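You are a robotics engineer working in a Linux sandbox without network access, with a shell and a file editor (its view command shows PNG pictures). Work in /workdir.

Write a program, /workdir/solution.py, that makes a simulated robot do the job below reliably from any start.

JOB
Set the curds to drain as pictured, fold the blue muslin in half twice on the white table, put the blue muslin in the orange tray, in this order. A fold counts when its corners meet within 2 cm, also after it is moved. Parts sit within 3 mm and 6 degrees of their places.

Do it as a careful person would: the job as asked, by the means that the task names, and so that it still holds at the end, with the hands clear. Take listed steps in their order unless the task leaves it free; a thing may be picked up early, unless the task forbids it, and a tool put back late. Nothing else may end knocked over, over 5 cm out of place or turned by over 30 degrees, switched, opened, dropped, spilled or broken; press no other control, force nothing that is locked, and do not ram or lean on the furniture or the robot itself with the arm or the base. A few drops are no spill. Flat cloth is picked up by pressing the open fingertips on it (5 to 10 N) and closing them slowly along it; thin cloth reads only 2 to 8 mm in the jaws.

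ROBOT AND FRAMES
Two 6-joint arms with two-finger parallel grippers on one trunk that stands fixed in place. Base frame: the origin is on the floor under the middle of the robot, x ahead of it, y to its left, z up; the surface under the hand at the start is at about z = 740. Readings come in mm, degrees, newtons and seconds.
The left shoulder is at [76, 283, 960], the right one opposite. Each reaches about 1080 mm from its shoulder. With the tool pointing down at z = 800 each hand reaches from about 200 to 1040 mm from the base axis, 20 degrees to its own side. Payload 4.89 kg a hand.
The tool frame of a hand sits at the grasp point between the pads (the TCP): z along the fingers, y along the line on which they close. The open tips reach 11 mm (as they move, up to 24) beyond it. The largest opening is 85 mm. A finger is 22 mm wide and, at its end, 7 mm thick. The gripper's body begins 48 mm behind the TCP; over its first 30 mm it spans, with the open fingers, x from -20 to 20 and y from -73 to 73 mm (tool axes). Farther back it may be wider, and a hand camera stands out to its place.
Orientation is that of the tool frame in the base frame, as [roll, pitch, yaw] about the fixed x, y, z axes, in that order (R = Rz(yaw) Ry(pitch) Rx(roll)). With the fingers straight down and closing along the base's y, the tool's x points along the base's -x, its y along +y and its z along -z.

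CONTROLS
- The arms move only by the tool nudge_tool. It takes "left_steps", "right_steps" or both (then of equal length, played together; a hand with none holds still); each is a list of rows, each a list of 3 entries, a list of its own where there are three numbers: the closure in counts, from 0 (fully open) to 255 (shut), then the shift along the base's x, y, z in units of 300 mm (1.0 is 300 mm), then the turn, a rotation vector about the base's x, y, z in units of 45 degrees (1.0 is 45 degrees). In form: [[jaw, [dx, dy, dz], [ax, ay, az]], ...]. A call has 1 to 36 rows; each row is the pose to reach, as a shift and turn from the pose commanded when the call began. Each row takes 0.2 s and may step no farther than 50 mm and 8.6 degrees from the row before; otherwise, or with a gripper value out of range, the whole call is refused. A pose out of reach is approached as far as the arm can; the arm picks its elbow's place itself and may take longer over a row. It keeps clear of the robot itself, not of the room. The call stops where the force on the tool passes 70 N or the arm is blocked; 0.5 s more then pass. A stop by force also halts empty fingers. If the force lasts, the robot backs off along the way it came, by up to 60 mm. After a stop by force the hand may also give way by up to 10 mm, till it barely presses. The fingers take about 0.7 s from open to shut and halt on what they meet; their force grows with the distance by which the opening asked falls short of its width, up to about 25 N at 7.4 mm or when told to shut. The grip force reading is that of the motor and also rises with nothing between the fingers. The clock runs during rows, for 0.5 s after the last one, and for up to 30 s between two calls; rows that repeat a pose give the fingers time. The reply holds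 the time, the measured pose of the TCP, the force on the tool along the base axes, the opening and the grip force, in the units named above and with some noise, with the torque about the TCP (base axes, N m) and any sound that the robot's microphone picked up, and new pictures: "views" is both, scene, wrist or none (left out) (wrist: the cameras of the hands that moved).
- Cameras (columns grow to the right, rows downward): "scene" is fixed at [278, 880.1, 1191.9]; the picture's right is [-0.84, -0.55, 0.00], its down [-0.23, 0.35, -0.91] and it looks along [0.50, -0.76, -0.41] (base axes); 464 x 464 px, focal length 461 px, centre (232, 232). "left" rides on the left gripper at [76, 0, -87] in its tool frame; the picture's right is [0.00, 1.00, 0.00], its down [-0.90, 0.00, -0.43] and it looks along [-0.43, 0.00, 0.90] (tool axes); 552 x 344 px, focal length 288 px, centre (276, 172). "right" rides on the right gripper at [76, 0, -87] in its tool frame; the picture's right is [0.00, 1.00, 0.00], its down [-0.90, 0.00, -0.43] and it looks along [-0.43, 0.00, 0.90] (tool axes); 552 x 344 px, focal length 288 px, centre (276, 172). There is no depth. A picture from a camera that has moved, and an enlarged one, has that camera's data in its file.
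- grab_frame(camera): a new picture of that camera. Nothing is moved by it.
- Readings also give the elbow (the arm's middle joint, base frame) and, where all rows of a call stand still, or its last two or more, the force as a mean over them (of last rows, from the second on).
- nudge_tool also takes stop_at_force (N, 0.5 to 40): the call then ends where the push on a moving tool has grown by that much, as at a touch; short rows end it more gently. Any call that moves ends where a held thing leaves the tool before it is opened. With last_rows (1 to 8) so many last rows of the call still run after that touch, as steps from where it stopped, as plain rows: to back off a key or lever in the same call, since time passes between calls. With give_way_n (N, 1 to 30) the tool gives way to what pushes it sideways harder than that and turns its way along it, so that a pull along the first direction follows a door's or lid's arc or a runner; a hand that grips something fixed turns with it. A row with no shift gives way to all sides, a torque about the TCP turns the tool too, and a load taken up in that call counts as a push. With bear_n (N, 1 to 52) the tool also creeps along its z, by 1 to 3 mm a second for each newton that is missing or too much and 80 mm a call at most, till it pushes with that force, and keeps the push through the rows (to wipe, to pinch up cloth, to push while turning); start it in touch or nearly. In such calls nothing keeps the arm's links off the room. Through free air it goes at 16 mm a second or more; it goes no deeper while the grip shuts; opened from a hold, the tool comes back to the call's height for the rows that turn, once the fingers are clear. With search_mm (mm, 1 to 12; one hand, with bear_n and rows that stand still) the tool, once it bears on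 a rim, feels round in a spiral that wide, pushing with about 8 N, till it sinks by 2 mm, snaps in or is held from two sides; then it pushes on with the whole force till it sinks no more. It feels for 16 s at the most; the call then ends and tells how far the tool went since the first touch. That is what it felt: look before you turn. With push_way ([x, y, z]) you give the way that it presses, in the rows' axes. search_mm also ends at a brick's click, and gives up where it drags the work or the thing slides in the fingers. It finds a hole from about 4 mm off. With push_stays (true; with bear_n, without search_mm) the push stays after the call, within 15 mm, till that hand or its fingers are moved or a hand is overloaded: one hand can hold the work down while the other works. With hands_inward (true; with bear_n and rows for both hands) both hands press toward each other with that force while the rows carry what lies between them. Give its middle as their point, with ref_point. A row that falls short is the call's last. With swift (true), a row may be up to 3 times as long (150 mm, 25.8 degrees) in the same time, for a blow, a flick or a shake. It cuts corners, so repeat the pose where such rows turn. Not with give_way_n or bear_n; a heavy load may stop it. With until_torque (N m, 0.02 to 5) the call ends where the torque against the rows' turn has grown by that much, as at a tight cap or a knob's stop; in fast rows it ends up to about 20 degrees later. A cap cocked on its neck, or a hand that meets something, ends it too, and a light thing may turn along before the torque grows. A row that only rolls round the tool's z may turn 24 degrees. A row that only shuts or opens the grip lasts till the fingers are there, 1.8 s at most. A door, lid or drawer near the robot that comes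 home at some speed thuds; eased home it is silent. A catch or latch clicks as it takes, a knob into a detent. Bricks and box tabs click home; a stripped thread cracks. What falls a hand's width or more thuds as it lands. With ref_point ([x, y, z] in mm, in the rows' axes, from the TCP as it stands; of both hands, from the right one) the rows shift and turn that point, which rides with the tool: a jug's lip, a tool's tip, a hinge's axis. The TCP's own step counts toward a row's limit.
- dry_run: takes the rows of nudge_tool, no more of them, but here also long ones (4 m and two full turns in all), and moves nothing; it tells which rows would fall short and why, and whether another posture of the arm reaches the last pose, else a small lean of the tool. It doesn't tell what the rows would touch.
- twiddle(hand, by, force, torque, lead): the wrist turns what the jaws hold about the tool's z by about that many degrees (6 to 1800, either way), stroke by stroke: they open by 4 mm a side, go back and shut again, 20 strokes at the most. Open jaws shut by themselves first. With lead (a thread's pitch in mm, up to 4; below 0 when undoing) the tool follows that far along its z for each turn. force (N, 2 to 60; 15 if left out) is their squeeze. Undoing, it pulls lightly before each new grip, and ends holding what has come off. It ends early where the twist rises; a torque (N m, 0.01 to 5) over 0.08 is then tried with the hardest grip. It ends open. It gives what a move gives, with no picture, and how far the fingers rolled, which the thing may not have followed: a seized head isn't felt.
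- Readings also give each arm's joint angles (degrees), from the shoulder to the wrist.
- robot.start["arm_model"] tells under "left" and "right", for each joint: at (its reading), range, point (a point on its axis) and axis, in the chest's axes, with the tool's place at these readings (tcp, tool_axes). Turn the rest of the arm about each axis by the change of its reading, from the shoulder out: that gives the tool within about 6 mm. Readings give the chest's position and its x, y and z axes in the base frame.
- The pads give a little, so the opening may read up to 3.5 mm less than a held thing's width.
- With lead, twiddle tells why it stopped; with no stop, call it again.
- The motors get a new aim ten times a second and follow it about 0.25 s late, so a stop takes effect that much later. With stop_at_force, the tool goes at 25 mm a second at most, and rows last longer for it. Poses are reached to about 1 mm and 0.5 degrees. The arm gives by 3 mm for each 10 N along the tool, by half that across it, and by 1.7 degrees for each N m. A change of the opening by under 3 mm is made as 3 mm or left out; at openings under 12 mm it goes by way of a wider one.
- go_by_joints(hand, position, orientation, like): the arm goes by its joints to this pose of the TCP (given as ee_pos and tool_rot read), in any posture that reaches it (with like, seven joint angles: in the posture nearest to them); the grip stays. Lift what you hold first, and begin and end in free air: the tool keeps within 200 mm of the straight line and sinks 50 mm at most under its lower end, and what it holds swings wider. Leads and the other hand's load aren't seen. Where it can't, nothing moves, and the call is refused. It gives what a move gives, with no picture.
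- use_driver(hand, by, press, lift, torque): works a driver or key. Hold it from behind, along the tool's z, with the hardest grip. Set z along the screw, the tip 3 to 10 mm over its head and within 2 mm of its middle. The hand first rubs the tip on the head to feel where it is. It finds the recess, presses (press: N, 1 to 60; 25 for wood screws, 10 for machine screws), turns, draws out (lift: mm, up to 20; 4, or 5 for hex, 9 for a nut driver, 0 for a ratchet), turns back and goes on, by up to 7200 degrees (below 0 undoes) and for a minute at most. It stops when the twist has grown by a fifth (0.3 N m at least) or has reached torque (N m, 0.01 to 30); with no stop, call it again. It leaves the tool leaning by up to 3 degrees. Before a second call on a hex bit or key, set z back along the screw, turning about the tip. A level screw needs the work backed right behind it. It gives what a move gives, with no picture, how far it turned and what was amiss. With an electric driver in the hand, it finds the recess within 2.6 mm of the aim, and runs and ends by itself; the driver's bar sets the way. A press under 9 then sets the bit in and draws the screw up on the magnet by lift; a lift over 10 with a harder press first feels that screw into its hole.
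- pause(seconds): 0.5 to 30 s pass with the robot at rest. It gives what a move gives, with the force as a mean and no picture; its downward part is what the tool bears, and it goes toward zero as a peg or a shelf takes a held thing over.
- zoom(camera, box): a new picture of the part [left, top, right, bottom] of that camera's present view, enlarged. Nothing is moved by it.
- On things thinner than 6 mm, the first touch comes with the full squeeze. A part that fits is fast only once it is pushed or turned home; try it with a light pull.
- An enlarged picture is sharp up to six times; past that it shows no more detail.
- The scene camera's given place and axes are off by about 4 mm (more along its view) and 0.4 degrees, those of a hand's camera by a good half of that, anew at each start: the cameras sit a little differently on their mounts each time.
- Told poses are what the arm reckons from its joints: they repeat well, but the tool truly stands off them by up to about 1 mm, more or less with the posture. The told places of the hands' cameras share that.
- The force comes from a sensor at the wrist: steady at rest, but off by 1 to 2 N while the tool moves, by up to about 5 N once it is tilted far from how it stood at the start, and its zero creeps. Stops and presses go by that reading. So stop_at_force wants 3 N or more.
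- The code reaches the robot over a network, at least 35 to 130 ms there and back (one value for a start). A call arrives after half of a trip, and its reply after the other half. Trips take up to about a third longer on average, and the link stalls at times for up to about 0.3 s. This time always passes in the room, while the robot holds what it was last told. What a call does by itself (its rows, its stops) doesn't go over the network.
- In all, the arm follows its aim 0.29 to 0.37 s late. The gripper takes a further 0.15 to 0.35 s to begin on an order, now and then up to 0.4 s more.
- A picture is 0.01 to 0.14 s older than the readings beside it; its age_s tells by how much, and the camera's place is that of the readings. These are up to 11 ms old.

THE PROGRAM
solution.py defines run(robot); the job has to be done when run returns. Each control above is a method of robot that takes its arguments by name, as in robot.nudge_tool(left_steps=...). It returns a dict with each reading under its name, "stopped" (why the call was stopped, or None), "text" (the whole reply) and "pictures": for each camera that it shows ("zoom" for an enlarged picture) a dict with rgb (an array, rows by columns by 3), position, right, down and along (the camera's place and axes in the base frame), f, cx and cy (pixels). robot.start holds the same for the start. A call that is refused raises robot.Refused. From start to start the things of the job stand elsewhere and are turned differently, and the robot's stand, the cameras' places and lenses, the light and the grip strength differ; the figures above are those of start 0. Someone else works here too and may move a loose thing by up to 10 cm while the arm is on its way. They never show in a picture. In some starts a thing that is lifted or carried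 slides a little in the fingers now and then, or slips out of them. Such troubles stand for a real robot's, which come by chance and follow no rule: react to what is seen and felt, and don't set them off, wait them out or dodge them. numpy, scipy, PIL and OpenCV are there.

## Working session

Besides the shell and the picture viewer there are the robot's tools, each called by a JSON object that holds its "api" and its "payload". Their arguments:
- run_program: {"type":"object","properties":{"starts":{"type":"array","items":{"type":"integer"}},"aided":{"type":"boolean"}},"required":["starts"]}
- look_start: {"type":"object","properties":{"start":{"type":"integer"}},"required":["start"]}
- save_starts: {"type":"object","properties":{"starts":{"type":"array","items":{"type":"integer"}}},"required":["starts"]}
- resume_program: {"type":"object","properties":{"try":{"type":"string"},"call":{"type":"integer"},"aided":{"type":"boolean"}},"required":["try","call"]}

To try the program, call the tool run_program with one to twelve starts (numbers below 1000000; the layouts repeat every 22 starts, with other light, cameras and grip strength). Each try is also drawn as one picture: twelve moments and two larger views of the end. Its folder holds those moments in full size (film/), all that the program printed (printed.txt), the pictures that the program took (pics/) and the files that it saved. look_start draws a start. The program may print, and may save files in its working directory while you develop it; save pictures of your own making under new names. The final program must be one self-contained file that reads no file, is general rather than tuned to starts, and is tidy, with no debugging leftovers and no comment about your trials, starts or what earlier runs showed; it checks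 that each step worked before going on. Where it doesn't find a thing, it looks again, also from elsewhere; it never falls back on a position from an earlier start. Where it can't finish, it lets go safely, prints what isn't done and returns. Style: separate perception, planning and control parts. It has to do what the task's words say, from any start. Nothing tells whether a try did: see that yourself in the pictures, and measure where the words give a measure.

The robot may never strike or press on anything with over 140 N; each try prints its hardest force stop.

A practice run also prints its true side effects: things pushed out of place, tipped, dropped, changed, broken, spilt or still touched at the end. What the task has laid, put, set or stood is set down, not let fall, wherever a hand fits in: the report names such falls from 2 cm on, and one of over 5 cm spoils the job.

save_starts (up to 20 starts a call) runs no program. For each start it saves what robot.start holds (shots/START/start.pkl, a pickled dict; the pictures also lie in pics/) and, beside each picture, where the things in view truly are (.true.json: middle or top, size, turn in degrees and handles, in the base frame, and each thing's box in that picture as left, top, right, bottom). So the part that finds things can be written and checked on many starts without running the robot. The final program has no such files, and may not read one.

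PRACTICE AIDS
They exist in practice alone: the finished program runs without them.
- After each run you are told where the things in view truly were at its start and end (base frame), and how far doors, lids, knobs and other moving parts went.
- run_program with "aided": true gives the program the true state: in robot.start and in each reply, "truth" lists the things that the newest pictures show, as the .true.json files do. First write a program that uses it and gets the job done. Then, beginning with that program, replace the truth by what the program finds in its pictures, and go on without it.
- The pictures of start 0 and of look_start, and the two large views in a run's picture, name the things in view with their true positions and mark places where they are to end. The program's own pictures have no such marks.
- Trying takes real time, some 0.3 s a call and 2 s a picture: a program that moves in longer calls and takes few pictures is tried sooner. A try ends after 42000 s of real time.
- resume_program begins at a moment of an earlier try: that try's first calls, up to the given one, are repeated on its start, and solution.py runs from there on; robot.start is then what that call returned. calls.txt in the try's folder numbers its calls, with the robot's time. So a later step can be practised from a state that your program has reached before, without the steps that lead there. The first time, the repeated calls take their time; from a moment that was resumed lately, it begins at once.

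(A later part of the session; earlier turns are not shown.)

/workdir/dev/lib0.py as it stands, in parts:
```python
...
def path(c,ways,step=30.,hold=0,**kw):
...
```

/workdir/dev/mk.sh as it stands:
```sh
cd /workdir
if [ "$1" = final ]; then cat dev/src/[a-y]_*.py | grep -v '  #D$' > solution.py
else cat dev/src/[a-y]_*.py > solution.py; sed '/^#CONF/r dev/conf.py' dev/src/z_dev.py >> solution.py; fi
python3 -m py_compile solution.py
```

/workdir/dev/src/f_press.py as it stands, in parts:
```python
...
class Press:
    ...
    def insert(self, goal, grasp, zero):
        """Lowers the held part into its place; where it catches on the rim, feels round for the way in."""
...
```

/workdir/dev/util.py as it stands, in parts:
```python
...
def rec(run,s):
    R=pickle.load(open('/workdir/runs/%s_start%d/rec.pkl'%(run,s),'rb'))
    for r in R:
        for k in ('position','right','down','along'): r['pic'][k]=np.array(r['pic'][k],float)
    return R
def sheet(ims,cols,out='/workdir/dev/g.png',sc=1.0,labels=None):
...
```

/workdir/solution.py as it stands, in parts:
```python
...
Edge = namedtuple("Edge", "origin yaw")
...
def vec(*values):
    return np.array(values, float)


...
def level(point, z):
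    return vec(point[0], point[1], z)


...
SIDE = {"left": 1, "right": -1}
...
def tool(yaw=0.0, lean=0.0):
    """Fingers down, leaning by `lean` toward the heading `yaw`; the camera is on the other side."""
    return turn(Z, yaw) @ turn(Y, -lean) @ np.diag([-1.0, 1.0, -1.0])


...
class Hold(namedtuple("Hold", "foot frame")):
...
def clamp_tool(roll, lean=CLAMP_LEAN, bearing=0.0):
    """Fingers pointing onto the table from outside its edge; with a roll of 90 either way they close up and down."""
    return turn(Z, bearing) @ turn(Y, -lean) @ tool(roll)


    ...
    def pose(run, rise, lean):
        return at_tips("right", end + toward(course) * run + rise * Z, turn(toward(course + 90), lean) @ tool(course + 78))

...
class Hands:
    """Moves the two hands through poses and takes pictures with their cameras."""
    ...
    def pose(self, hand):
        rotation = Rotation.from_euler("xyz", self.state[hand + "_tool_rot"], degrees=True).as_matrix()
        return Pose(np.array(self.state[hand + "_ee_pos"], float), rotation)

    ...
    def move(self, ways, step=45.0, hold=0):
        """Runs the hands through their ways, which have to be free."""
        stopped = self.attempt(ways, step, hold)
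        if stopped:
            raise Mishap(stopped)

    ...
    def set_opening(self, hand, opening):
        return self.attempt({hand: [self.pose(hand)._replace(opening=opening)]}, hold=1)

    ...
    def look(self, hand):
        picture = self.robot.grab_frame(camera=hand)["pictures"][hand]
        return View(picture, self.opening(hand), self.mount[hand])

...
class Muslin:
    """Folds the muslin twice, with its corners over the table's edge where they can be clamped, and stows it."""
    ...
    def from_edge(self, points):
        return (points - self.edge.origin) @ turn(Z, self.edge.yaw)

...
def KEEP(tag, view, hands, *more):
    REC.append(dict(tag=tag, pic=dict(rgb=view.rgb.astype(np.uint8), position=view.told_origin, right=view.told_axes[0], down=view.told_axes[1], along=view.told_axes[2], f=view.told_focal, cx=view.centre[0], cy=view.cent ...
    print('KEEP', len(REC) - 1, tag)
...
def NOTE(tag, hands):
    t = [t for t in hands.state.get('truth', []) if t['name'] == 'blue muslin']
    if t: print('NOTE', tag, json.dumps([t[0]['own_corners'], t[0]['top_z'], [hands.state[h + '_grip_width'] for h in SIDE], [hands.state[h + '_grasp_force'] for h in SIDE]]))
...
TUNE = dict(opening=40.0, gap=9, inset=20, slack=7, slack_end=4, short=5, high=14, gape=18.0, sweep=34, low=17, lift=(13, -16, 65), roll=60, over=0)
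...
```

```bash
cd /workdir && cat > dev/res_head.py <<'E'
def SNAP(hands, tag, cams=("right",)):
    for h in cams:
        KEEP('s ' + tag, hands.look(h), hands)
    NOTE(tag, hands)
def _run(robot):
    hands = Hands(robot); m = Muslin(hands); m.edge = Edge(vec(601, 0, 740), 0.0); m.side = 293.0; T = TUNE
    hands.asked = {h: 0.0 for h in SIDE}
    tips = lambda h: m.from_edge(hands.pose(h).position + 24 * hands.pose(h).rotation[:, 2])
    corner_end, crease_end = tips("right"), tips("left"); mirror = -118
    BODY(hands, m, T, corner_end, crease_end, mirror)
E
cat > dev/res_body.py <<'E'
def BODY(hands, self, T, corner_end, crease_end, mirror):
    SNAP(hands, "arc", ("right", "left"))
    hands.set_opening("left", T["gape"])
    SNAP(hands, "gape", ("right", "left"))
    swept = level(crease_end - T["sweep"] * Y + T["slack_end"] * X, T["low"])
    hands.move({"left": [self.pose("left", swept, tool())]}, 15.0)
    SNAP(hands, "swept", ("right", "left"))
    hands.move({"left": [self.pose("left", swept + 45 * Z, tool()), self.pose("left", vec(70, mirror + 20, 190), tool(), 85.0)]}, 35.0)
    SNAP(hands, "left")
    hands.set_opening("right", 16.0)
    SNAP(hands, "open")
    hands.move({"right": [self.pose("right", corner_end + vec(x, 0, z), clamp_tool(-90), opening)
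                          for x, z, opening in ((-15, -2, None), (-50, -4, None), (-58, -14, 45.0))]}, 25.0)
    SNAP(hands, "fold2")
E
cat > dev/mkres.sh <<'E'
cd /workdir; sh dev/mk.sh; cat dev/res_head.py dev/res_body.py >> solution.py; python3 -m py_compile solution.py
E
sh dev/mkres.sh
```

```text
(no output)
```

{"api": "resume_program", "payload": {"try": "runs/028_start1", "call": 51, "aided": true}}

```text
start 1: the program ran to its end; ended at 106 s after 14 calls; force stops 0; side effects: none; picture: runs/029_start1/film.png
truly, at the start (base frame, mm): green curd mould middle [849.0, 198.0, 770.0], turned -85.0 degrees; stemmed follower middle [720.0, 286.0, 770.0], turned -89.0 degrees; ring weight middle [759.0, 383.0, 750.0], turned -80.0 degrees; yellow curd mould middle [942.0, 202.0, 770.0], turned -111.0 degrees; stemmed follower middle [790.0, 273.0, 770.0], turned -89.0 degrees; ring weight middle [845.0, 362.0, 750.0], turned -90.0 degrees; red curd mould middle [758.0, 185.0, 770.0], turned -64.0 degrees; stemmed follower middle [916.0, 291.0, 770.0], turned -80.0 degrees; ring weight middle [954.0, 367.0, 750.0], turned -109.0 degrees; pressing bar middle [657.0, 266.0, 746.0], turned -92.0 degrees; blue muslin middle [836.0, -121.0, 740.0], its own corners [[681.0, 38.0, 741.0], [678.0, -265.0, 741.0], [982.0, -273.0, 741.0], [984.0, 29.0, 742.0]], 100% lying open; white table top [950.0, -70.0, 740.0], turned -90.0 degrees; cloth tray top [919.0, -432.0, 744.0], turned -94.0 degrees
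truly, at the end (base frame, mm): green curd mould middle [849.0, 198.0, 770.0], turned -85.0 degrees; stemmed follower middle [720.0, 286.0, 770.0], turned -89.0 degrees; ring weight middle [759.0, 383.0, 750.0], turned -80.0 degrees; yellow curd mould middle [942.0, 202.0, 770.0], turned -111.0 degrees; stemmed follower middle [790.0, 273.0, 770.0], turned -89.0 degrees; ring weight middle [845.0, 362.0, 750.0], turned -90.0 degrees; red curd mould middle [758.0, 185.0, 770.0], turned -64.0 degrees; stemmed follower middle [916.0, 291.0, 770.0], turned -80.0 degrees; ring weight middle [954.0, 367.0, 750.0], turned -109.0 degrees; pressing bar middle [657.0, 266.0, 746.0], turned -92.0 degrees; blue muslin middle [651.0, -198.0, 745.0], its own corners [[579.0, -268.0, 752.0], [583.0, -265.0, 739.0], [585.0, -269.0, 734.0], [588.0, -272.0, 751.0]], 27% lying open; white table top [950.0, -70.0, 740.0], turned -90.0 degrees; cloth tray top [919.0, -432.0, 744.0], turned -94.0 degrees; orange tray middle [919.0, -432.0, 755.0], turned -94.0 degrees
```

```bash
cd /workdir; cat > dev/c4.py <<'E'
import sys,glob,re; sys.path.insert(0,'/workdir/dev')
from util import *
ims=[];lab=[]
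for a in sys.argv[1:]:
    run,s=a.split(':')
    for r in rec(run,int(s)):
        if r['tag'].startswith('s '): ims.append(r['pic']['rgb'][40:300,130:450]); lab.append(s+r['tag'][1:])
sheet(ims,3,sc=1.3,labels=lab)
E
python3 dev/c4.py 029:1
```

```text
(no output)
```

View /workdir/dev/g.png

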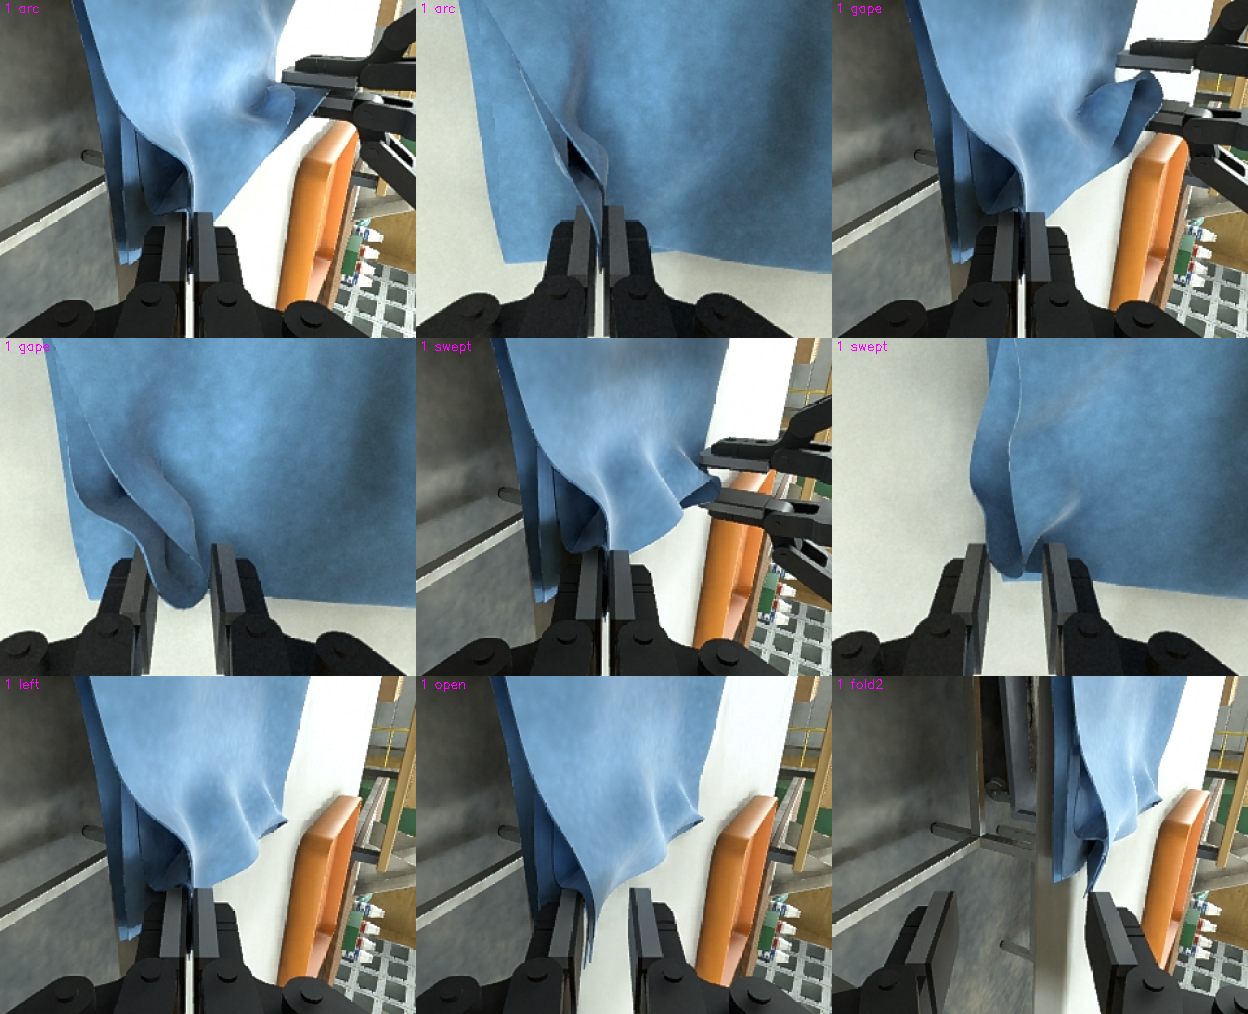

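```bash
cd /workdir && ls dev dev/src runs | head -120 && cat dev/conf.py && cat dev/mk.sh && cat dev/src/g_muslin.py
```

```text
dev:
a1.py
a2.py
a3.py
a4.py
a5.py
a6.py
a7.py
a8.py
a9.py
b1.py
b10.py
b2.py
b3.py
b4.py
b5.py
b6.py
b7.py
b8.py
b9.py
c1.py
c2.py
c3.py
c4.py
cl.py
conf.py
e1.py
e10.py
e11.py
e2.py
e3.py
e4.py
e5.py
e6.py
e7.py
e8.py
e9.py
g.png
g1.png
grid.py
h.png
lib0.py
lib1.py
m1.png
m2.png
m3.png
mk.sh
mkres.sh
mont.py
mounts.pkl
p1.py
pk.py
res_body.py
res_head.py
src
src_023
src_024
src_025
st.py
util.py

dev/src:
a_head.py
b_see.py
c_held.py
c_map.py
d_plan.py
d_sheet.py
e_control.py
f_press.py
g_muslin.py
y_run.py
z_dev.py

runs:
002_start0
004_start0
005_start2
006_start1
006_start2
006_start4
007_start1
007_start2
007_start4
008_start1
008_start10
008_start2
008_start4
009_start0
009_start1
009_start10
009_start2
009_start4
010_start1
011_start0
011_start1
011_start10
011_start2
011_start4
012_start0
012_start1
012_start10
012_start2
012_start4
013_start0
013_start1
013_start10
013_start2
013_start4
014_start0
014_start1
014_start10
014_start2
014_start3
014_start4
015_start0
015_start1
015_start10
015_start2
015_start3
MODE = "cloth"
TUNE = dict(opening=40.0, gap=9, inset=20, slack=7, slack_end=4, short=5, high=14, gape=18.0, sweep=34, low=17, lift=(13, -16, 65), roll=60, over=0)
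B = dict(lift=(10, -12, 50), inset=22, opening=36.0, gap=7)
C = dict(lift=(20, -25, 80), gap=11, roll=50)
D = dict(lift=(17, -36, 62), gap=6, roll=35)
VARIANTS = {0: B, 1: {}, 2: C, 3: D, 4: B, 5: {}, 6: C, 7: D, 8: B, 9: {}, 10: C, 11: D}
cd /workdir
if [ "$1" = final ]; then cat dev/src/[a-y]_*.py | grep -v '  #D$' > solution.py
else cat dev/src/[a-y]_*.py > solution.py; sed '/^#CONF/r dev/conf.py' dev/src/z_dev.py >> solution.py; fi
python3 -m py_compile solution.py
# ----------------------------------------------------------- the job: muslin

class Muslin:
    """Folds the muslin twice, with its corners over the table's edge where they can be clamped, and stows it."""

    CLOTH_AREAS = (vec(830, -120, TABLE), vec(800, 20, TABLE), vec(760, -200, TABLE))
    TRAY_AREAS = (vec(860, -440, TABLE), vec(800, -300, TABLE), vec(760, -540, TABLE), vec(940, -400, TABLE))
    # The heading of the right hand's fingers when they clamp all four corners.
    BEARING = 25.0

    def __init__(self, hands):
        self.hands = hands
        self.edge = None
        self.side = None
        self.outline = None

    def from_edge(self, points):
        return (points - self.edge.origin) @ turn(Z, self.edge.yaw)

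    def in_base(self, point):
        return self.edge.origin + turn(Z, self.edge.yaw) @ point

    def pose(self, hand, tips, rotation, opening=None):
        """The pose for fingertips and an orientation that are given in the frame of the table's edge."""
        return at_tips(hand, self.in_base(tips), turn(Z, self.edge.yaw) @ rotation, opening)

    def view_from(self, hand, tips, yaw, opening=85.0):
        self.hands.travel(hand, at_tips(hand, tips, tool(yaw), opening), 880.0)
        return self.hands.look(hand)

    def holds(self, *hands):
        return all(0.9 < self.hands.opening(hand) < 12 for hand in hands)

    def find_flat(self):
        """The outline of the open cloth in the frame of the table's edge, which is measured with it."""
        areas = list(self.CLOTH_AREAS)
        for _ in range(5):
            area = areas.pop(0) if areas else area
            views = [self.view_from("left", area + offset, -90) for offset in (vec(-110, 100, 260), vec(-80, -40, 255))]
            outline, whole = find_patch(views, "blue", level(area, TABLE + 1), 330)
            for view in views: KEEP("flat", view, self.hands)  #D
            if outline is None:
                continue
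            self.edge = find_table_edge(views, vec(outline[:, 0].min(), area[1], TABLE))
            if whole and self.edge:
                return self.from_edge(outline) * vec(1, 1, 0)
            areas.insert(0, level(box_of(outline).centre, TABLE))
        raise Trouble("the muslin was not found")

    def find_folded(self, along):
        """The outline of the cloth at the table's edge, in the edge's frame."""
        for x, rise in ((25, 260), (25, 320), (-30, 320)):
            view = self.view_from("left", self.in_base(vec(x, along, rise)), self.edge.yaw)
            outline, whole = find_patch([view], "blue", self.in_base(vec(80, along, 3)), 330)
            KEEP("folded", view, self.hands)  #D
            if whole:
                return self.from_edge(outline) * vec(1, 1, 0)
        raise Trouble("the muslin is not where it was laid")

    def find_tray(self, areas):
        """Looks for the tray from its side, where the cloth that hangs from the right hand does not hide it."""
        areas, yaw = list(areas), self.BEARING - 90
        for _ in range(8):
            if not areas:
                break
            area = areas.pop(0)
            view = self.view_from("right", level(area, TABLE + 310) - 215 * X, yaw, None)
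            tray = find_tray(view, area, 280)
            KEEP("tray", view, self.hands)  #D
            if tray and apart(tray.centre, area) < 45:
                return tray
            if tray:
                areas.insert(0, tray.centre)
        raise Trouble("the tray was not found")

    def pinch_midline(self):
        """Pinches the open cloth at both ends of its middle line. Returns the two places in the edge's frame."""
        hands = self.hands
        for _ in range(3):
            hands.travel("right", PARKED["right"])
            left, right = midline(self.find_flat())
            self.side, across = apart(left, right), unit(left - right)
            spots = {"left": left - 6 * across, "right": right + 6 * across}
            print("FLAT", self.edge, spots)  #D

            def over(rise):
                return {hand: self.pose(hand, spot + rise * Z, tool(heading(across)), 35.0) for hand, spot in spots.items()}

            for hand, pose in over(150).items():
                hands.travel(hand, pose)
            hands.move({hand: [over(rise)[hand] for rise in (45, 12, 4)] for hand in spots}, hold=1)
            hands.pinch({hand: np.zeros(3) for hand in spots})
            if self.holds(*spots):
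                return spots
            print("Trying again: the muslin is not in both hands")
            hands.move({hand: [over(rise)[hand] for rise in (1, 20, 150)] for hand in spots}, 25.0)
        raise Trouble("the muslin could not be pinched up")

    def fold_once(self, limit):
        """Lifts the cloth by its middle line and draws it over the table's edge, its middle no farther left than `limit`."""
        hands = self.hands
        spots = self.pinch_midline()
        middle, span = (spots["left"] + spots["right"]) / 2, spots["left"] - spots["right"]
        half = np.linalg.norm(span) / 2 - 1
        along = min(middle[1], self.from_edge(limit)[1])
        end = self.side / 2 - 35

        def both(places, step, yaw=89.0, lean=0.0, opening=None, hold=0):
            hands.move({hand: [self.pose(hand, place + toward(yaw) * half * SIDE[hand], turn(Y, lean) @ tool(yaw), opening)
                               for place in places] for hand in SIDE}, step, hold)

        both([middle + 30 * Z, middle + 160 * Z], 18.0, heading(span), hold=2)
        NOTE("lift", hands)  #D
        both([vec(x, along, z) for x, z in ((-43, 160), (-43, 60), (-3, 40))], 25.0)
        both([vec(end - 40, along, 25), vec(end, along, 12)], 25.0, lean=30.0)
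        NOTE("lay", hands)  #D
        both([vec(end, along, 12)], 25.0, lean=30.0, opening=30.0, hold=1)
        both([vec(end + x, along, z) for x, z in ((8, 12), (45, 12), (50, 30), (20, 140))], 30.0)
        NOTE("fold1", hands)  #D
        hands.move({"left": [self.pose("left", vec(55, along + 170, 200), tool(40), 85.0)] * 2,
                    "right": [self.pose("right", vec(35, along - 220, 170), tool(90)),
                              self.pose("right", vec(-60, along - 140, 120), clamp_tool(90, 40), 40.0)]})
        self.outline = self.find_folded(along + 40)
        print("FOLD1", corners_of(self.outline)[:, :2].ravel(), box_of(self.outline))  #D
        if np.abs(box_of(self.outline).size - vec(self.side / 2, self.side) - 6).max() > 20:
            raise Trouble("the first fold came out askew")

    def clamp(self, tips, roll, bearing, opening):
        """Shuts the right hand on the corners that stand out over the table's edge."""
        rotation, inward = clamp_tool(roll, bearing=bearing), toward(bearing)
        for deeper in (0.0, 3.0):
            way = [self.pose("right", tips + inward * x + z * Z, rotation, opening) for x, z in ((-48, -2), (deeper, -1))]
            self.hands.move({"right": way}, 35.0, hold=1)
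            self.hands.move({"right": [self.pose("right", tips + inward * deeper, rotation)]})
            self.hands.shut("right")
            if self.holds("right"):
                return
            print("Trying again: the muslin's corners are not in the hand")
            self.hands.set_opening("right", opening)
        raise Trouble("the muslin's corners could not be clamped")

    def pinch_edge(self, spot, gap):
        """Pinches both layers at the cloth's raised left edge, with the outer finger doing all the closing."""
        opening = TUNE["opening"]
        way = [self.pose("left", spot + vec(0, gap - opening / 2, z), tool(), opening) for z in (130, 14, 4)]
        self.hands.move({"left": way}, hold=1)
        GLANCE(self.hands, "before")  #D
        self.hands.pinch({"left": -(opening / 2 + 2) * toward(self.edge.yaw + 90)})
        NOTE("pinchB", self.hands)  #D
        GLANCE(self.hands, "pinch")  #D

    def fold_again(self):
        """Takes the left end of the folded cloth in both hands and lays it on the right end."""
        hands, T = self.hands, TUNE
        near_left, near_right = near_corner(self.outline, 1), near_corner(self.outline, -1)
        mirror = (near_left[1] + near_right[1]) / 2

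        def opposite(point):
            return vec(point[0] + near_right[0] - near_left[0], 2 * mirror - point[1], 0)

        corner, spot = vec(-3, near_left[1] - 16, 1), crease_corner(self.outline, T["inset"])
        hands.move({"right": [self.pose("right", corner + vec(-50, 0, 40), clamp_tool(90), 50.0)]}, 40.0)
        self.clamp(corner, 90, 0, 50.0)
        NOTE("clampA", hands)  #D
        crease = spot - (T["opening"] - T["gap"]) * Y
        corner_end, crease_end = opposite(corner) + vec(3, T["over"], 16), opposite(crease) + vec(-T["slack_end"], T["short"], T["high"])
        left = [self.pose("left", tips, tool()) for tips in fold_arc(crease - T["slack"] * X, crease_end)]
        right = [self.pose("right", tips, clamp_tool(roll)) for tips, (_, _, roll, _) in zip(fold_arc(corner, corner_end), FOLD_ARC)]
        right[0] = self.pose("right", corner + vec(*T["lift"]), clamp_tool(T["roll"]))
        for gap in (T["gap"], T["gap"] - 3, T["gap"] + 3):
            hands.move({"right": right[:1]}, 25.0)
            self.pinch_edge(spot, gap)
            if self.holds("left"):
                hands.attempt({"left": left[:2], "right": right[:2]}, 22.0, hold=2)
            if self.holds("left"):
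                break
            print("Trying again: the muslin's crease is not in the hand")
            hands.set_opening("left", 30.0)
            hands.shift("left", 30 * Z)
        else:
            raise Trouble("the muslin's crease could not be pinched up")
        NOTE("mid", hands)  #D
        GLANCE(hands, "mid")  #D
        hands.move({"left": left[2:], "right": right[2:]}, 22.0, hold=1)
        NOTE("mid", hands)  #D
        NOTE("arc", hands)  #D
        GLANCE(hands, "arc")  #D
        hands.set_opening("left", T["gape"])
        GLANCE(hands, "open")  #D
        swept = level(crease_end - T["sweep"] * Y + T["slack_end"] * X, T["low"])
        hands.move({"left": [self.pose("left", tips, tool()) for tips in (swept, swept + 45 * Z)]}, 15.0)
        hands.move({"left": [self.pose("left", vec(70, mirror + 20, 190), tool(), 85.0)]}, 35.0)
        hands.set_opening("right", 16.0)
        NOTE("open", hands)  #D
        hands.move({"right": [self.pose("right", corner_end + vec(x, 0, z), clamp_tool(-90), opening)
                              for x, z, opening in ((-15, -2, None), (-50, -4, None), (-58, -14, 45.0))]}, 25.0)
        self.outline = self.find_folded(mirror - 50)
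        NOTE("fold2", hands)  #D
        print("FOLD2", corners_of(self.outline)[:, :2].ravel(), box_of(self.outline))  #D
        if not self.is_quartered(self.outline):
            raise Trouble("the second fold came out askew")

    def is_quartered(self, outline):
        return np.abs(box_of(outline).size - self.side / 2 - 4).max() < 32

    def lift_by_corners(self):
        """Clamps the four corners of the folded cloth and lifts it till it hangs."""
        corner = vec(-3 - 11 * toward(self.BEARING)[1], near_corner(self.outline, -1)[1] + 22, 1)
        self.clamp(corner, -90, self.BEARING, 60.0)
        NOTE("clamp4", self.hands)  #D
        lift = ((0, 20, 51), (15, 80, 30), (50, 160, 12), (90, 225, 0))
        self.hands.move({"right": [self.pose("right", corner + toward(45) * run + rise * Z, clamp_tool(-90, lean, self.BEARING))
                                   for run, rise, lean in lift]}, 25.0)

    def stow(self):
        """Lays the folded cloth in the tray and looks whether it lies there, still folded."""
        hands, areas = self.hands, self.TRAY_AREAS
        hands.travel("left", PARKED["left"])
        self.lift_by_corners()
        for _ in range(3):
            tray = self.find_tray(areas)
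            laying, leaving = laying_way(tray)
            hands.move({"right": laying[:1]}, 25.0, hold=2)
            if shows_tray(hands.look("right"), tray):
                break
            areas = (tray.centre,) + self.TRAY_AREAS
        NOTE("hang", hands)  #D
        if not self.holds("right"):
            raise Trouble("the muslin left the fingers")
        hands.move({"right": laying[1:]}, 22.0)
        NOTE("laid", hands)  #D
        hands.set_opening("right", 14.0)
        NOTE("gape", hands)  #D
        hands.move({"right": leaving}, 30.0)
        view = self.view_from("right", level(tray.centre - 70 * X, TABLE + 270), 0)
        KEEP("end", view, hands)  #D
        NOTE("end", hands)  #D
        outline, whole = find_patch([view], "blue", level(tray.centre, TABLE + TRAY_FLOOR + 4), 200)
        print("END", whole and (box_of(outline), lies_within(outline, find_tray(view, tray.centre, 200) or tray)))  #D
        if not whole or not lies_within(outline, find_tray(view, tray.centre, 200) or tray):
            raise Trouble("the muslin does not lie wholly in the tray")
        if not self.is_quartered(outline):
            raise Trouble("the muslin came open in the tray")
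```

```bash
cd /workdir && cat dev/src/e_control.py dev/src/d_sheet.py dev/src/y_run.py dev/src/z_dev.py
```

```text
# ------------------------------------------------------------------- control

PINCH_FORCE = 7.0
PARKED = {"left": Pose(vec(600, 250, 1000), tool(), 85.0), "right": Pose(vec(620, -480, 1000), tool(), 85.0)}


def counts(opening):
    return float(np.clip((85.1 - opening) * 3.0, 0, 255))


class Hands:
    """Moves the two hands through poses and takes pictures with their cameras."""

    def __init__(self, robot):
        self.robot = robot
        self.state = robot.start
        self.asked = {hand: self.opening(hand) for hand in SIDE}
        self.mount = {hand: np.zeros(7) for hand in SIDE}

    def pose(self, hand):
        rotation = Rotation.from_euler("xyz", self.state[hand + "_tool_rot"], degrees=True).as_matrix()
        return Pose(np.array(self.state[hand + "_ee_pos"], float), rotation)

    def opening(self, hand):
        return self.state[hand + "_grip_width"]

    def fill_in(self, ways, step):
        """Cuts the hands' ways into rows that are short enough and take the same time for both hands."""
        rows = {hand: [self.pose(hand)._replace(opening=self.asked[hand])] for hand in ways}
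        for targets in zip(*ways.values()):
            legs = [(rows[hand][-1], target) for hand, target in zip(ways, targets)]
            turns = [Rotation.from_matrix(b.rotation @ a.rotation.T).as_rotvec(degrees=True) for a, b in legs]
            count = max([1] + [math.ceil(np.linalg.norm(b.position - a.position) / step - 0.05) for a, b in legs]
                        + [math.ceil(np.linalg.norm(spin) / 8) for spin in turns])
            for hand, (a, b), spin in zip(ways, legs, turns):
                opening = a.opening if b.opening is None else b.opening
                rows[hand] += [Pose(a.position + (b.position - a.position) * k, turn(spin, k) @ a.rotation,
                                    a.opening + (opening - a.opening) * k) for k in np.arange(1, count + 1) / count]
        return {hand: poses[1:] for hand, poses in rows.items()}

    def send(self, rows, **options):
        steps = {}
        for hand, poses in rows.items():
            now = self.pose(hand)
            steps[hand + "_steps"] = [
                [round(counts(pose.opening)), ((pose.position - now.position) / 300).tolist(),
                 (Rotation.from_matrix(pose.rotation @ now.rotation.T).as_rotvec(degrees=True) / 45).tolist()]
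                for pose in poses]
            self.asked[hand] = poses[-1].opening
        try:
            self.state = self.robot.nudge_tool(**steps, **options)
        except self.robot.Refused as refusal:
            return f"a move was refused: {refusal}"
        return self.state["stopped"]

    def attempt(self, ways, step=45.0, hold=0, **options):
        """Runs the hands through their ways. Returns why they were stopped, or None."""
        rows = {hand: poses + poses[-1:] * hold for hand, poses in self.fill_in(ways, step).items()}
        total = len(next(iter(rows.values())))
        size = math.ceil(total / math.ceil(total / 36))
        for first in range(0, total, size):
            part = {hand: poses[first:first + size] for hand, poses in rows.items()}
            stopped = self.send(part, **options)
            if stopped:
                return stopped
            for hand, poses in part.items():
                if np.linalg.norm(self.pose(hand).position - poses[-1].position) > 20 and "bear_n" not in options:
                    return f"the {hand} hand fell short"
        return None

    def move(self, ways, step=45.0, hold=0):
        """Runs the hands through their ways, which have to be free."""
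        stopped = self.attempt(ways, step, hold)
        if stopped:
            raise Mishap(stopped)

    def travel(self, hand, target, safe=920.0):
        """Takes an empty hand to a pose, over everything that stands on the table."""
        here = self.pose(hand)
        low, high = (level(pose.position, max(pose.position[2], safe)) for pose in (here, target))
        halfway = tool((yaw_of(here.rotation) + yaw_of(target.rotation)) / 2)
        way = [here._replace(position=low)] if here.position[2] < safe - 5 else []
        if abs(yaw_of(here.rotation) - yaw_of(target.rotation)) > 120:
            way.append(Pose((low + high) / 2 - 40 * X, halfway))
        if target.position[2] < safe - 5:
            way.append(target._replace(position=high))
        self.move({hand: way + [target]}, hold=1)

    def set_opening(self, hand, opening):
        return self.attempt({hand: [self.pose(hand)._replace(opening=opening)]}, hold=1)

    def shut(self, hand, **options):
        """Shuts the fingers; cloth that gives way between them can end that early."""
        for _ in range(3):
            if not self.attempt({hand: [self.pose(hand)._replace(opening=0.0)]}, hold=2, **options):
                return

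    def pinch(self, drifts):
        """Presses the open fingertips on cloth and closes them slowly, while each hand shifts by its drift."""
        self.attempt({hand: [self.pose(hand)] for hand in drifts}, hold=4, bear_n=PINCH_FORCE)
        count = round(max(map(self.opening, drifts)) / 3.4)
        ways = {}
        for hand, drift in drifts.items():
            here = self.pose(hand)
            openings = self.opening(hand) * (1 - np.arange(1, count + 2) / count)
            ways[hand] = [Pose(here.position + drift * min(1.0, k / count), here.rotation, max(0.0, opening))
                          for k, opening in enumerate(openings)]
        if self.attempt(ways, bear_n=PINCH_FORCE):
            for hand in drifts:
                self.shut(hand, bear_n=PINCH_FORCE)

    def shift(self, hand, by, step=45.0):
        pose = self.pose(hand)
        self.move({hand: [Pose(pose.position + by, pose.rotation)]}, step)

    def stand_clear(self):
        """Sets down what is still held, opens the fingers and draws both hands back and up."""
        closed = {hand: self.pose(hand) for hand in SIDE if self.opening(hand) < 12}
        if closed:
            drop = max(0.0, min(pose.position[2] for pose in closed.values()) - TABLE - 60)
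            self.attempt({hand: [Pose(pose.position - drop * Z, pose.rotation)] for hand, pose in closed.items()},
                         5.0, stop_at_force=8)
        for hand in SIDE:
            if self.pose(hand).position[2] < 950 or hand in closed:
                self.set_opening(hand, min(85.0, self.opening(hand) + 20))
                here = self.pose(hand)
                back = here.position - 50 * here.rotation[:, 2]
                self.attempt({hand: [Pose(place, here.rotation) for place in (back, level(back, max(back[2], 960)))]}, 25.0)

    def look(self, hand):
        picture = self.robot.grab_frame(camera=hand)["pictures"][hand]
        return View(picture, self.opening(hand), self.mount[hand])

    def enlarge(self, hand, view, points):
        """An enlarged picture of the part of the present view that holds the points."""
        size = vec(*view.rgb.shape[1::-1])
        pixels = view.project(points)
        half = size / 2 * np.clip(((np.ptp(pixels, axis=0) + 16) / size).max(), 1 / 6, 1)
        middle = np.clip((pixels.min(0) + pixels.max(0)) / 2, half, size - half)
        box = [int(value) for value in (*(middle - half), *(middle + half))]
        picture = self.robot.zoom(camera=hand, box=box)["pictures"]["zoom"]
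        return View(picture, self.opening(hand), self.mount[hand])


def at_tips(hand, tips, rotation, opening=None):
    """The pose with the nearly shut fingertips at `tips`, leaning outward as far as the arm's reach needs."""
    sideways = np.cross(unit(level(tips - vec(60, 420 * SIDE[hand], 0), 0)), Z)
    for lean in range(45):
        leaning = turn(sideways, lean) @ rotation
        pose = Pose(tips - SHUT_TIPS * leaning[:, 2], leaning, opening)
        if spare_reach(hand, pose.position, leaning) > 10:
            break
    return pose


def clamp_tool(roll, lean=CLAMP_LEAN, bearing=0.0):
    """Fingers pointing onto the table from outside its edge; with a roll of 90 either way they close up and down."""
    return turn(Z, bearing) @ turn(Y, -lean) @ tool(roll)


def fold_arc(start, end):
    """The way of a corner that is folded over: it neither pushes nor drags the part that stays on the table."""
    return [start + (end - start) * share + Z * rise * apart(start, end) for share, rise, _, _ in FOLD_ARC]


def midline(outline):
    """The ends of the line along which a flat cloth folds corner on corner, the left one first."""
    corners = corners_of(outline, box_of(outline).yaw)
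    across = unit(unit(corners[3] - corners[1]) + unit(corners[0] - corners[2]))
    offsets = outline - corners.mean(0)
    along = offsets[np.abs(offsets @ np.cross(across, Z)) < 10] @ across
    return [corners.mean(0) + across * end for end in (along.max(), along.min())]


def near_corner(outline, side):
    """The corner that just encloses all layers at the near left (side 1) or near right (side -1) of a folded cloth."""
    near = outline[np.linalg.norm(outline - corners_of(outline)[0 if side > 0 else 1], axis=1) < 22]
    return vec(near[:, 0].min(), side * (side * near[:, 1]).max(), 0)


def crease_corner(outline, inset):
    """The point of a folded cloth's left edge that lies `inset` from its crease; all in the edge's frame."""
    from_left = outline[:, 1].max() - outline[:, 1]
    x = outline[(from_left > 20) & (from_left < 50), 0].max() - inset
    return vec(x, outline[np.abs(outline[:, 0] - x) < 10, 1].max(), 0)


def laying_way(tray):
    """Poses that lay the folded cloth, hanging by its four corners, squarely into the tray, and poses that leave it.

    It is clamped askew to its diagonal and hangs so, which the course and the hand's yaw make up for.
    """
    diagonal = min(tray.yaw + 45 + 90 * np.arange(-3, 2), key=lambda course: abs(course + 116))
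    end, course = level(tray.centre, TABLE) + 68 * toward(diagonal), diagonal - 14

    def pose(run, rise, lean):
        return at_tips("right", end + toward(course) * run + rise * Z, turn(toward(course + 90), lean) @ tool(course + 78))

    laying = ((-190, 225, 0), (-180, 185, 2), (-114, 120, 11), (-43, 60, 22), (0, 10, 28))
    leaving = ((12, 24, 28), (36, 50, 28), (30, 120, 0))
    return [pose(*row) for row in laying], [pose(*row) for row in leaving]


def lies_within(outline, tray):
    return np.abs((outline - tray.centre) @ turn(Z, tray.yaw))[:, :2].max() < TRAY_SIDE / 2 + 8


def run(robot):
    hands = Hands(robot)
    press, muslin = Press(hands), Muslin(hands)
    steps = [("setting the curds to drain", press.build),
             ("the muslin's first fold", lambda: muslin.fold_once(press.rings["green"] - 230 * Y)),
             ("the muslin's second fold", muslin.fold_again),
             ("putting the muslin in the tray", muslin.stow)]
    if MODE == "fold": del steps[3:]  #D
    if MODE in ("cloth", "fold"): steps[0] = ("", lambda: press.locate_rings(press.survey(press.VIEWPOINTS[1:2])))  #D
    if MODE == "press": del steps[1:]  #D
    try:
        hands.travel("right", PARKED["right"])
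        while steps:
            steps[0][1]()
            del steps[0]
        print("The job is done.")
    except Trouble as trouble:
        print(f"Not done: {', '.join(name for name, _ in steps)}; {trouble}.")
    finally:
        hands.stand_clear()
import json, pickle, traceback
np.set_printoptions(precision=1, suppress=True, linewidth=200)
LOG = open('log.txt', 'w'); REC = []; TRUTH = [None]
def print(*a):
    LOG.write(' '.join(str(x) for x in a) + '\n'); LOG.flush()
def KEEP(tag, view, hands, *more):
    REC.append(dict(tag=tag, pic=dict(rgb=view.rgb.astype(np.uint8), position=view.told_origin, right=view.told_axes[0], down=view.told_axes[1], along=view.told_axes[2], f=view.told_focal, cx=view.centre[0], cy=view.centre[1]), opening=view.opening, mount=dict(hands.mount), pose={h: tuple(hands.pose(h)[:2]) for h in SIDE}, truth=TRUTH[0], more=more))
    print('KEEP', len(REC) - 1, tag)
class Spy:
    def __init__(s, robot):
        s.robot = robot; s.start = robot.start; s.Refused = robot.Refused; s.known = []; s.n = 0; s.cloth = None; s.see(robot.start, True)
    def see(s, r, quiet=False):
        T = r.get('truth') or []
        if T: TRUTH[0] = T
        for t in T:
            if t['name'] == 'blue muslin':
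                C = np.array(t['own_corners'])
                if s.cloth is None or np.abs(C - s.cloth).max() > 3:
                    s.cloth = C; print('   CLOTH', C.astype(int).tolist(), t['top_z'], t['lies_open'])
            elif 'centre' in t:
                key = (t['name'], t['centre'], t['tilt'])
                if key not in s.known:
                    s.known.append(key)
                    if not quiet: print('   T', t['name'], [int(x) for x in t['centre']], t['yaw'], 'tilt', t['tilt'])
    def __getattr__(s, name):
        def call(**kw):
            r = getattr(s.robot, name)(**kw); s.n += 1
            if name in ('nudge_tool', 'pause'):
                for h in ('left', 'right'):
                    if h + '_steps' in kw:
                        print('#%d' % s.n, r['time'], h, r[h + '_ee_pos'], r[h + '_tool_rot'], 'F', r[h + '_force'], 'w', r[h + '_grip_width'], r[h + '_grasp_force'], (r['stopped'] or '')[:60], r.get('sound', ''))
            s.see(r); return r
        return call
def NOTE(tag, hands):
    t = [t for t in hands.state.get('truth', []) if t['name'] == 'blue muslin']
    if t: print('NOTE', tag, json.dumps([t[0]['own_corners'], t[0]['top_z'], [hands.state[h + '_grip_width'] for h in SIDE], [hands.state[h + '_grasp_force'] for h in SIDE]]))
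def PEEK(hands, tag, half):
    robot = hands.robot; pic = robot.start['pictures'].get('scene') or robot.grab_frame(camera='scene')['pictures']['scene']
    pose = hands.pose('right'); P = pose.position + 24 * pose.rotation[:, 2]
    P = P - 100 * Z if tag == 'hang' else level(P + (70 * X if tag == 'end' else 0), 755)
    u, v = View(pic, 85).project(P); w = max(39, half * pic['f'] / np.linalg.norm(P - pic['position']))
    u = np.clip(u, w, 464 - w); v = np.clip(v, w, 464 - w); print('PEEK', tag)
    robot.cloth = None
    r = robot.zoom(camera='scene', box=[int(u - w), int(v - w), int(u + w), int(v + w)])
    KEEP('peek ' + tag, View(r['pictures']['zoom'], 85), hands)
def GLANCE(hands, tag):
    r = hands.robot.zoom(camera='left', box=[176, 130, 376, 290])
    KEEP('g ' + tag, View(r['pictures']['zoom'], hands.opening('left')), hands)
STARTS={(606,349):0,(642,390):1,(623,270):2,(690,405):3,(687,326):4,(560,331):5,(376,645):6,(515,328):7,(675,423):8,(369,643):9,(652,351):10,(619,328):11}
#CONF
_run = run
def run(robot):
    p = robot.start['left_ee_pos']; v = VARIANTS.get(STARTS.get((int(p[0]), int(p[1]))), {}); TUNE.update(v); print('VAR', v)
    try: _run(Spy(robot))
    except Exception: print(traceback.format_exc())
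    pickle.dump(REC, open('rec.pkl', 'wb'))
```

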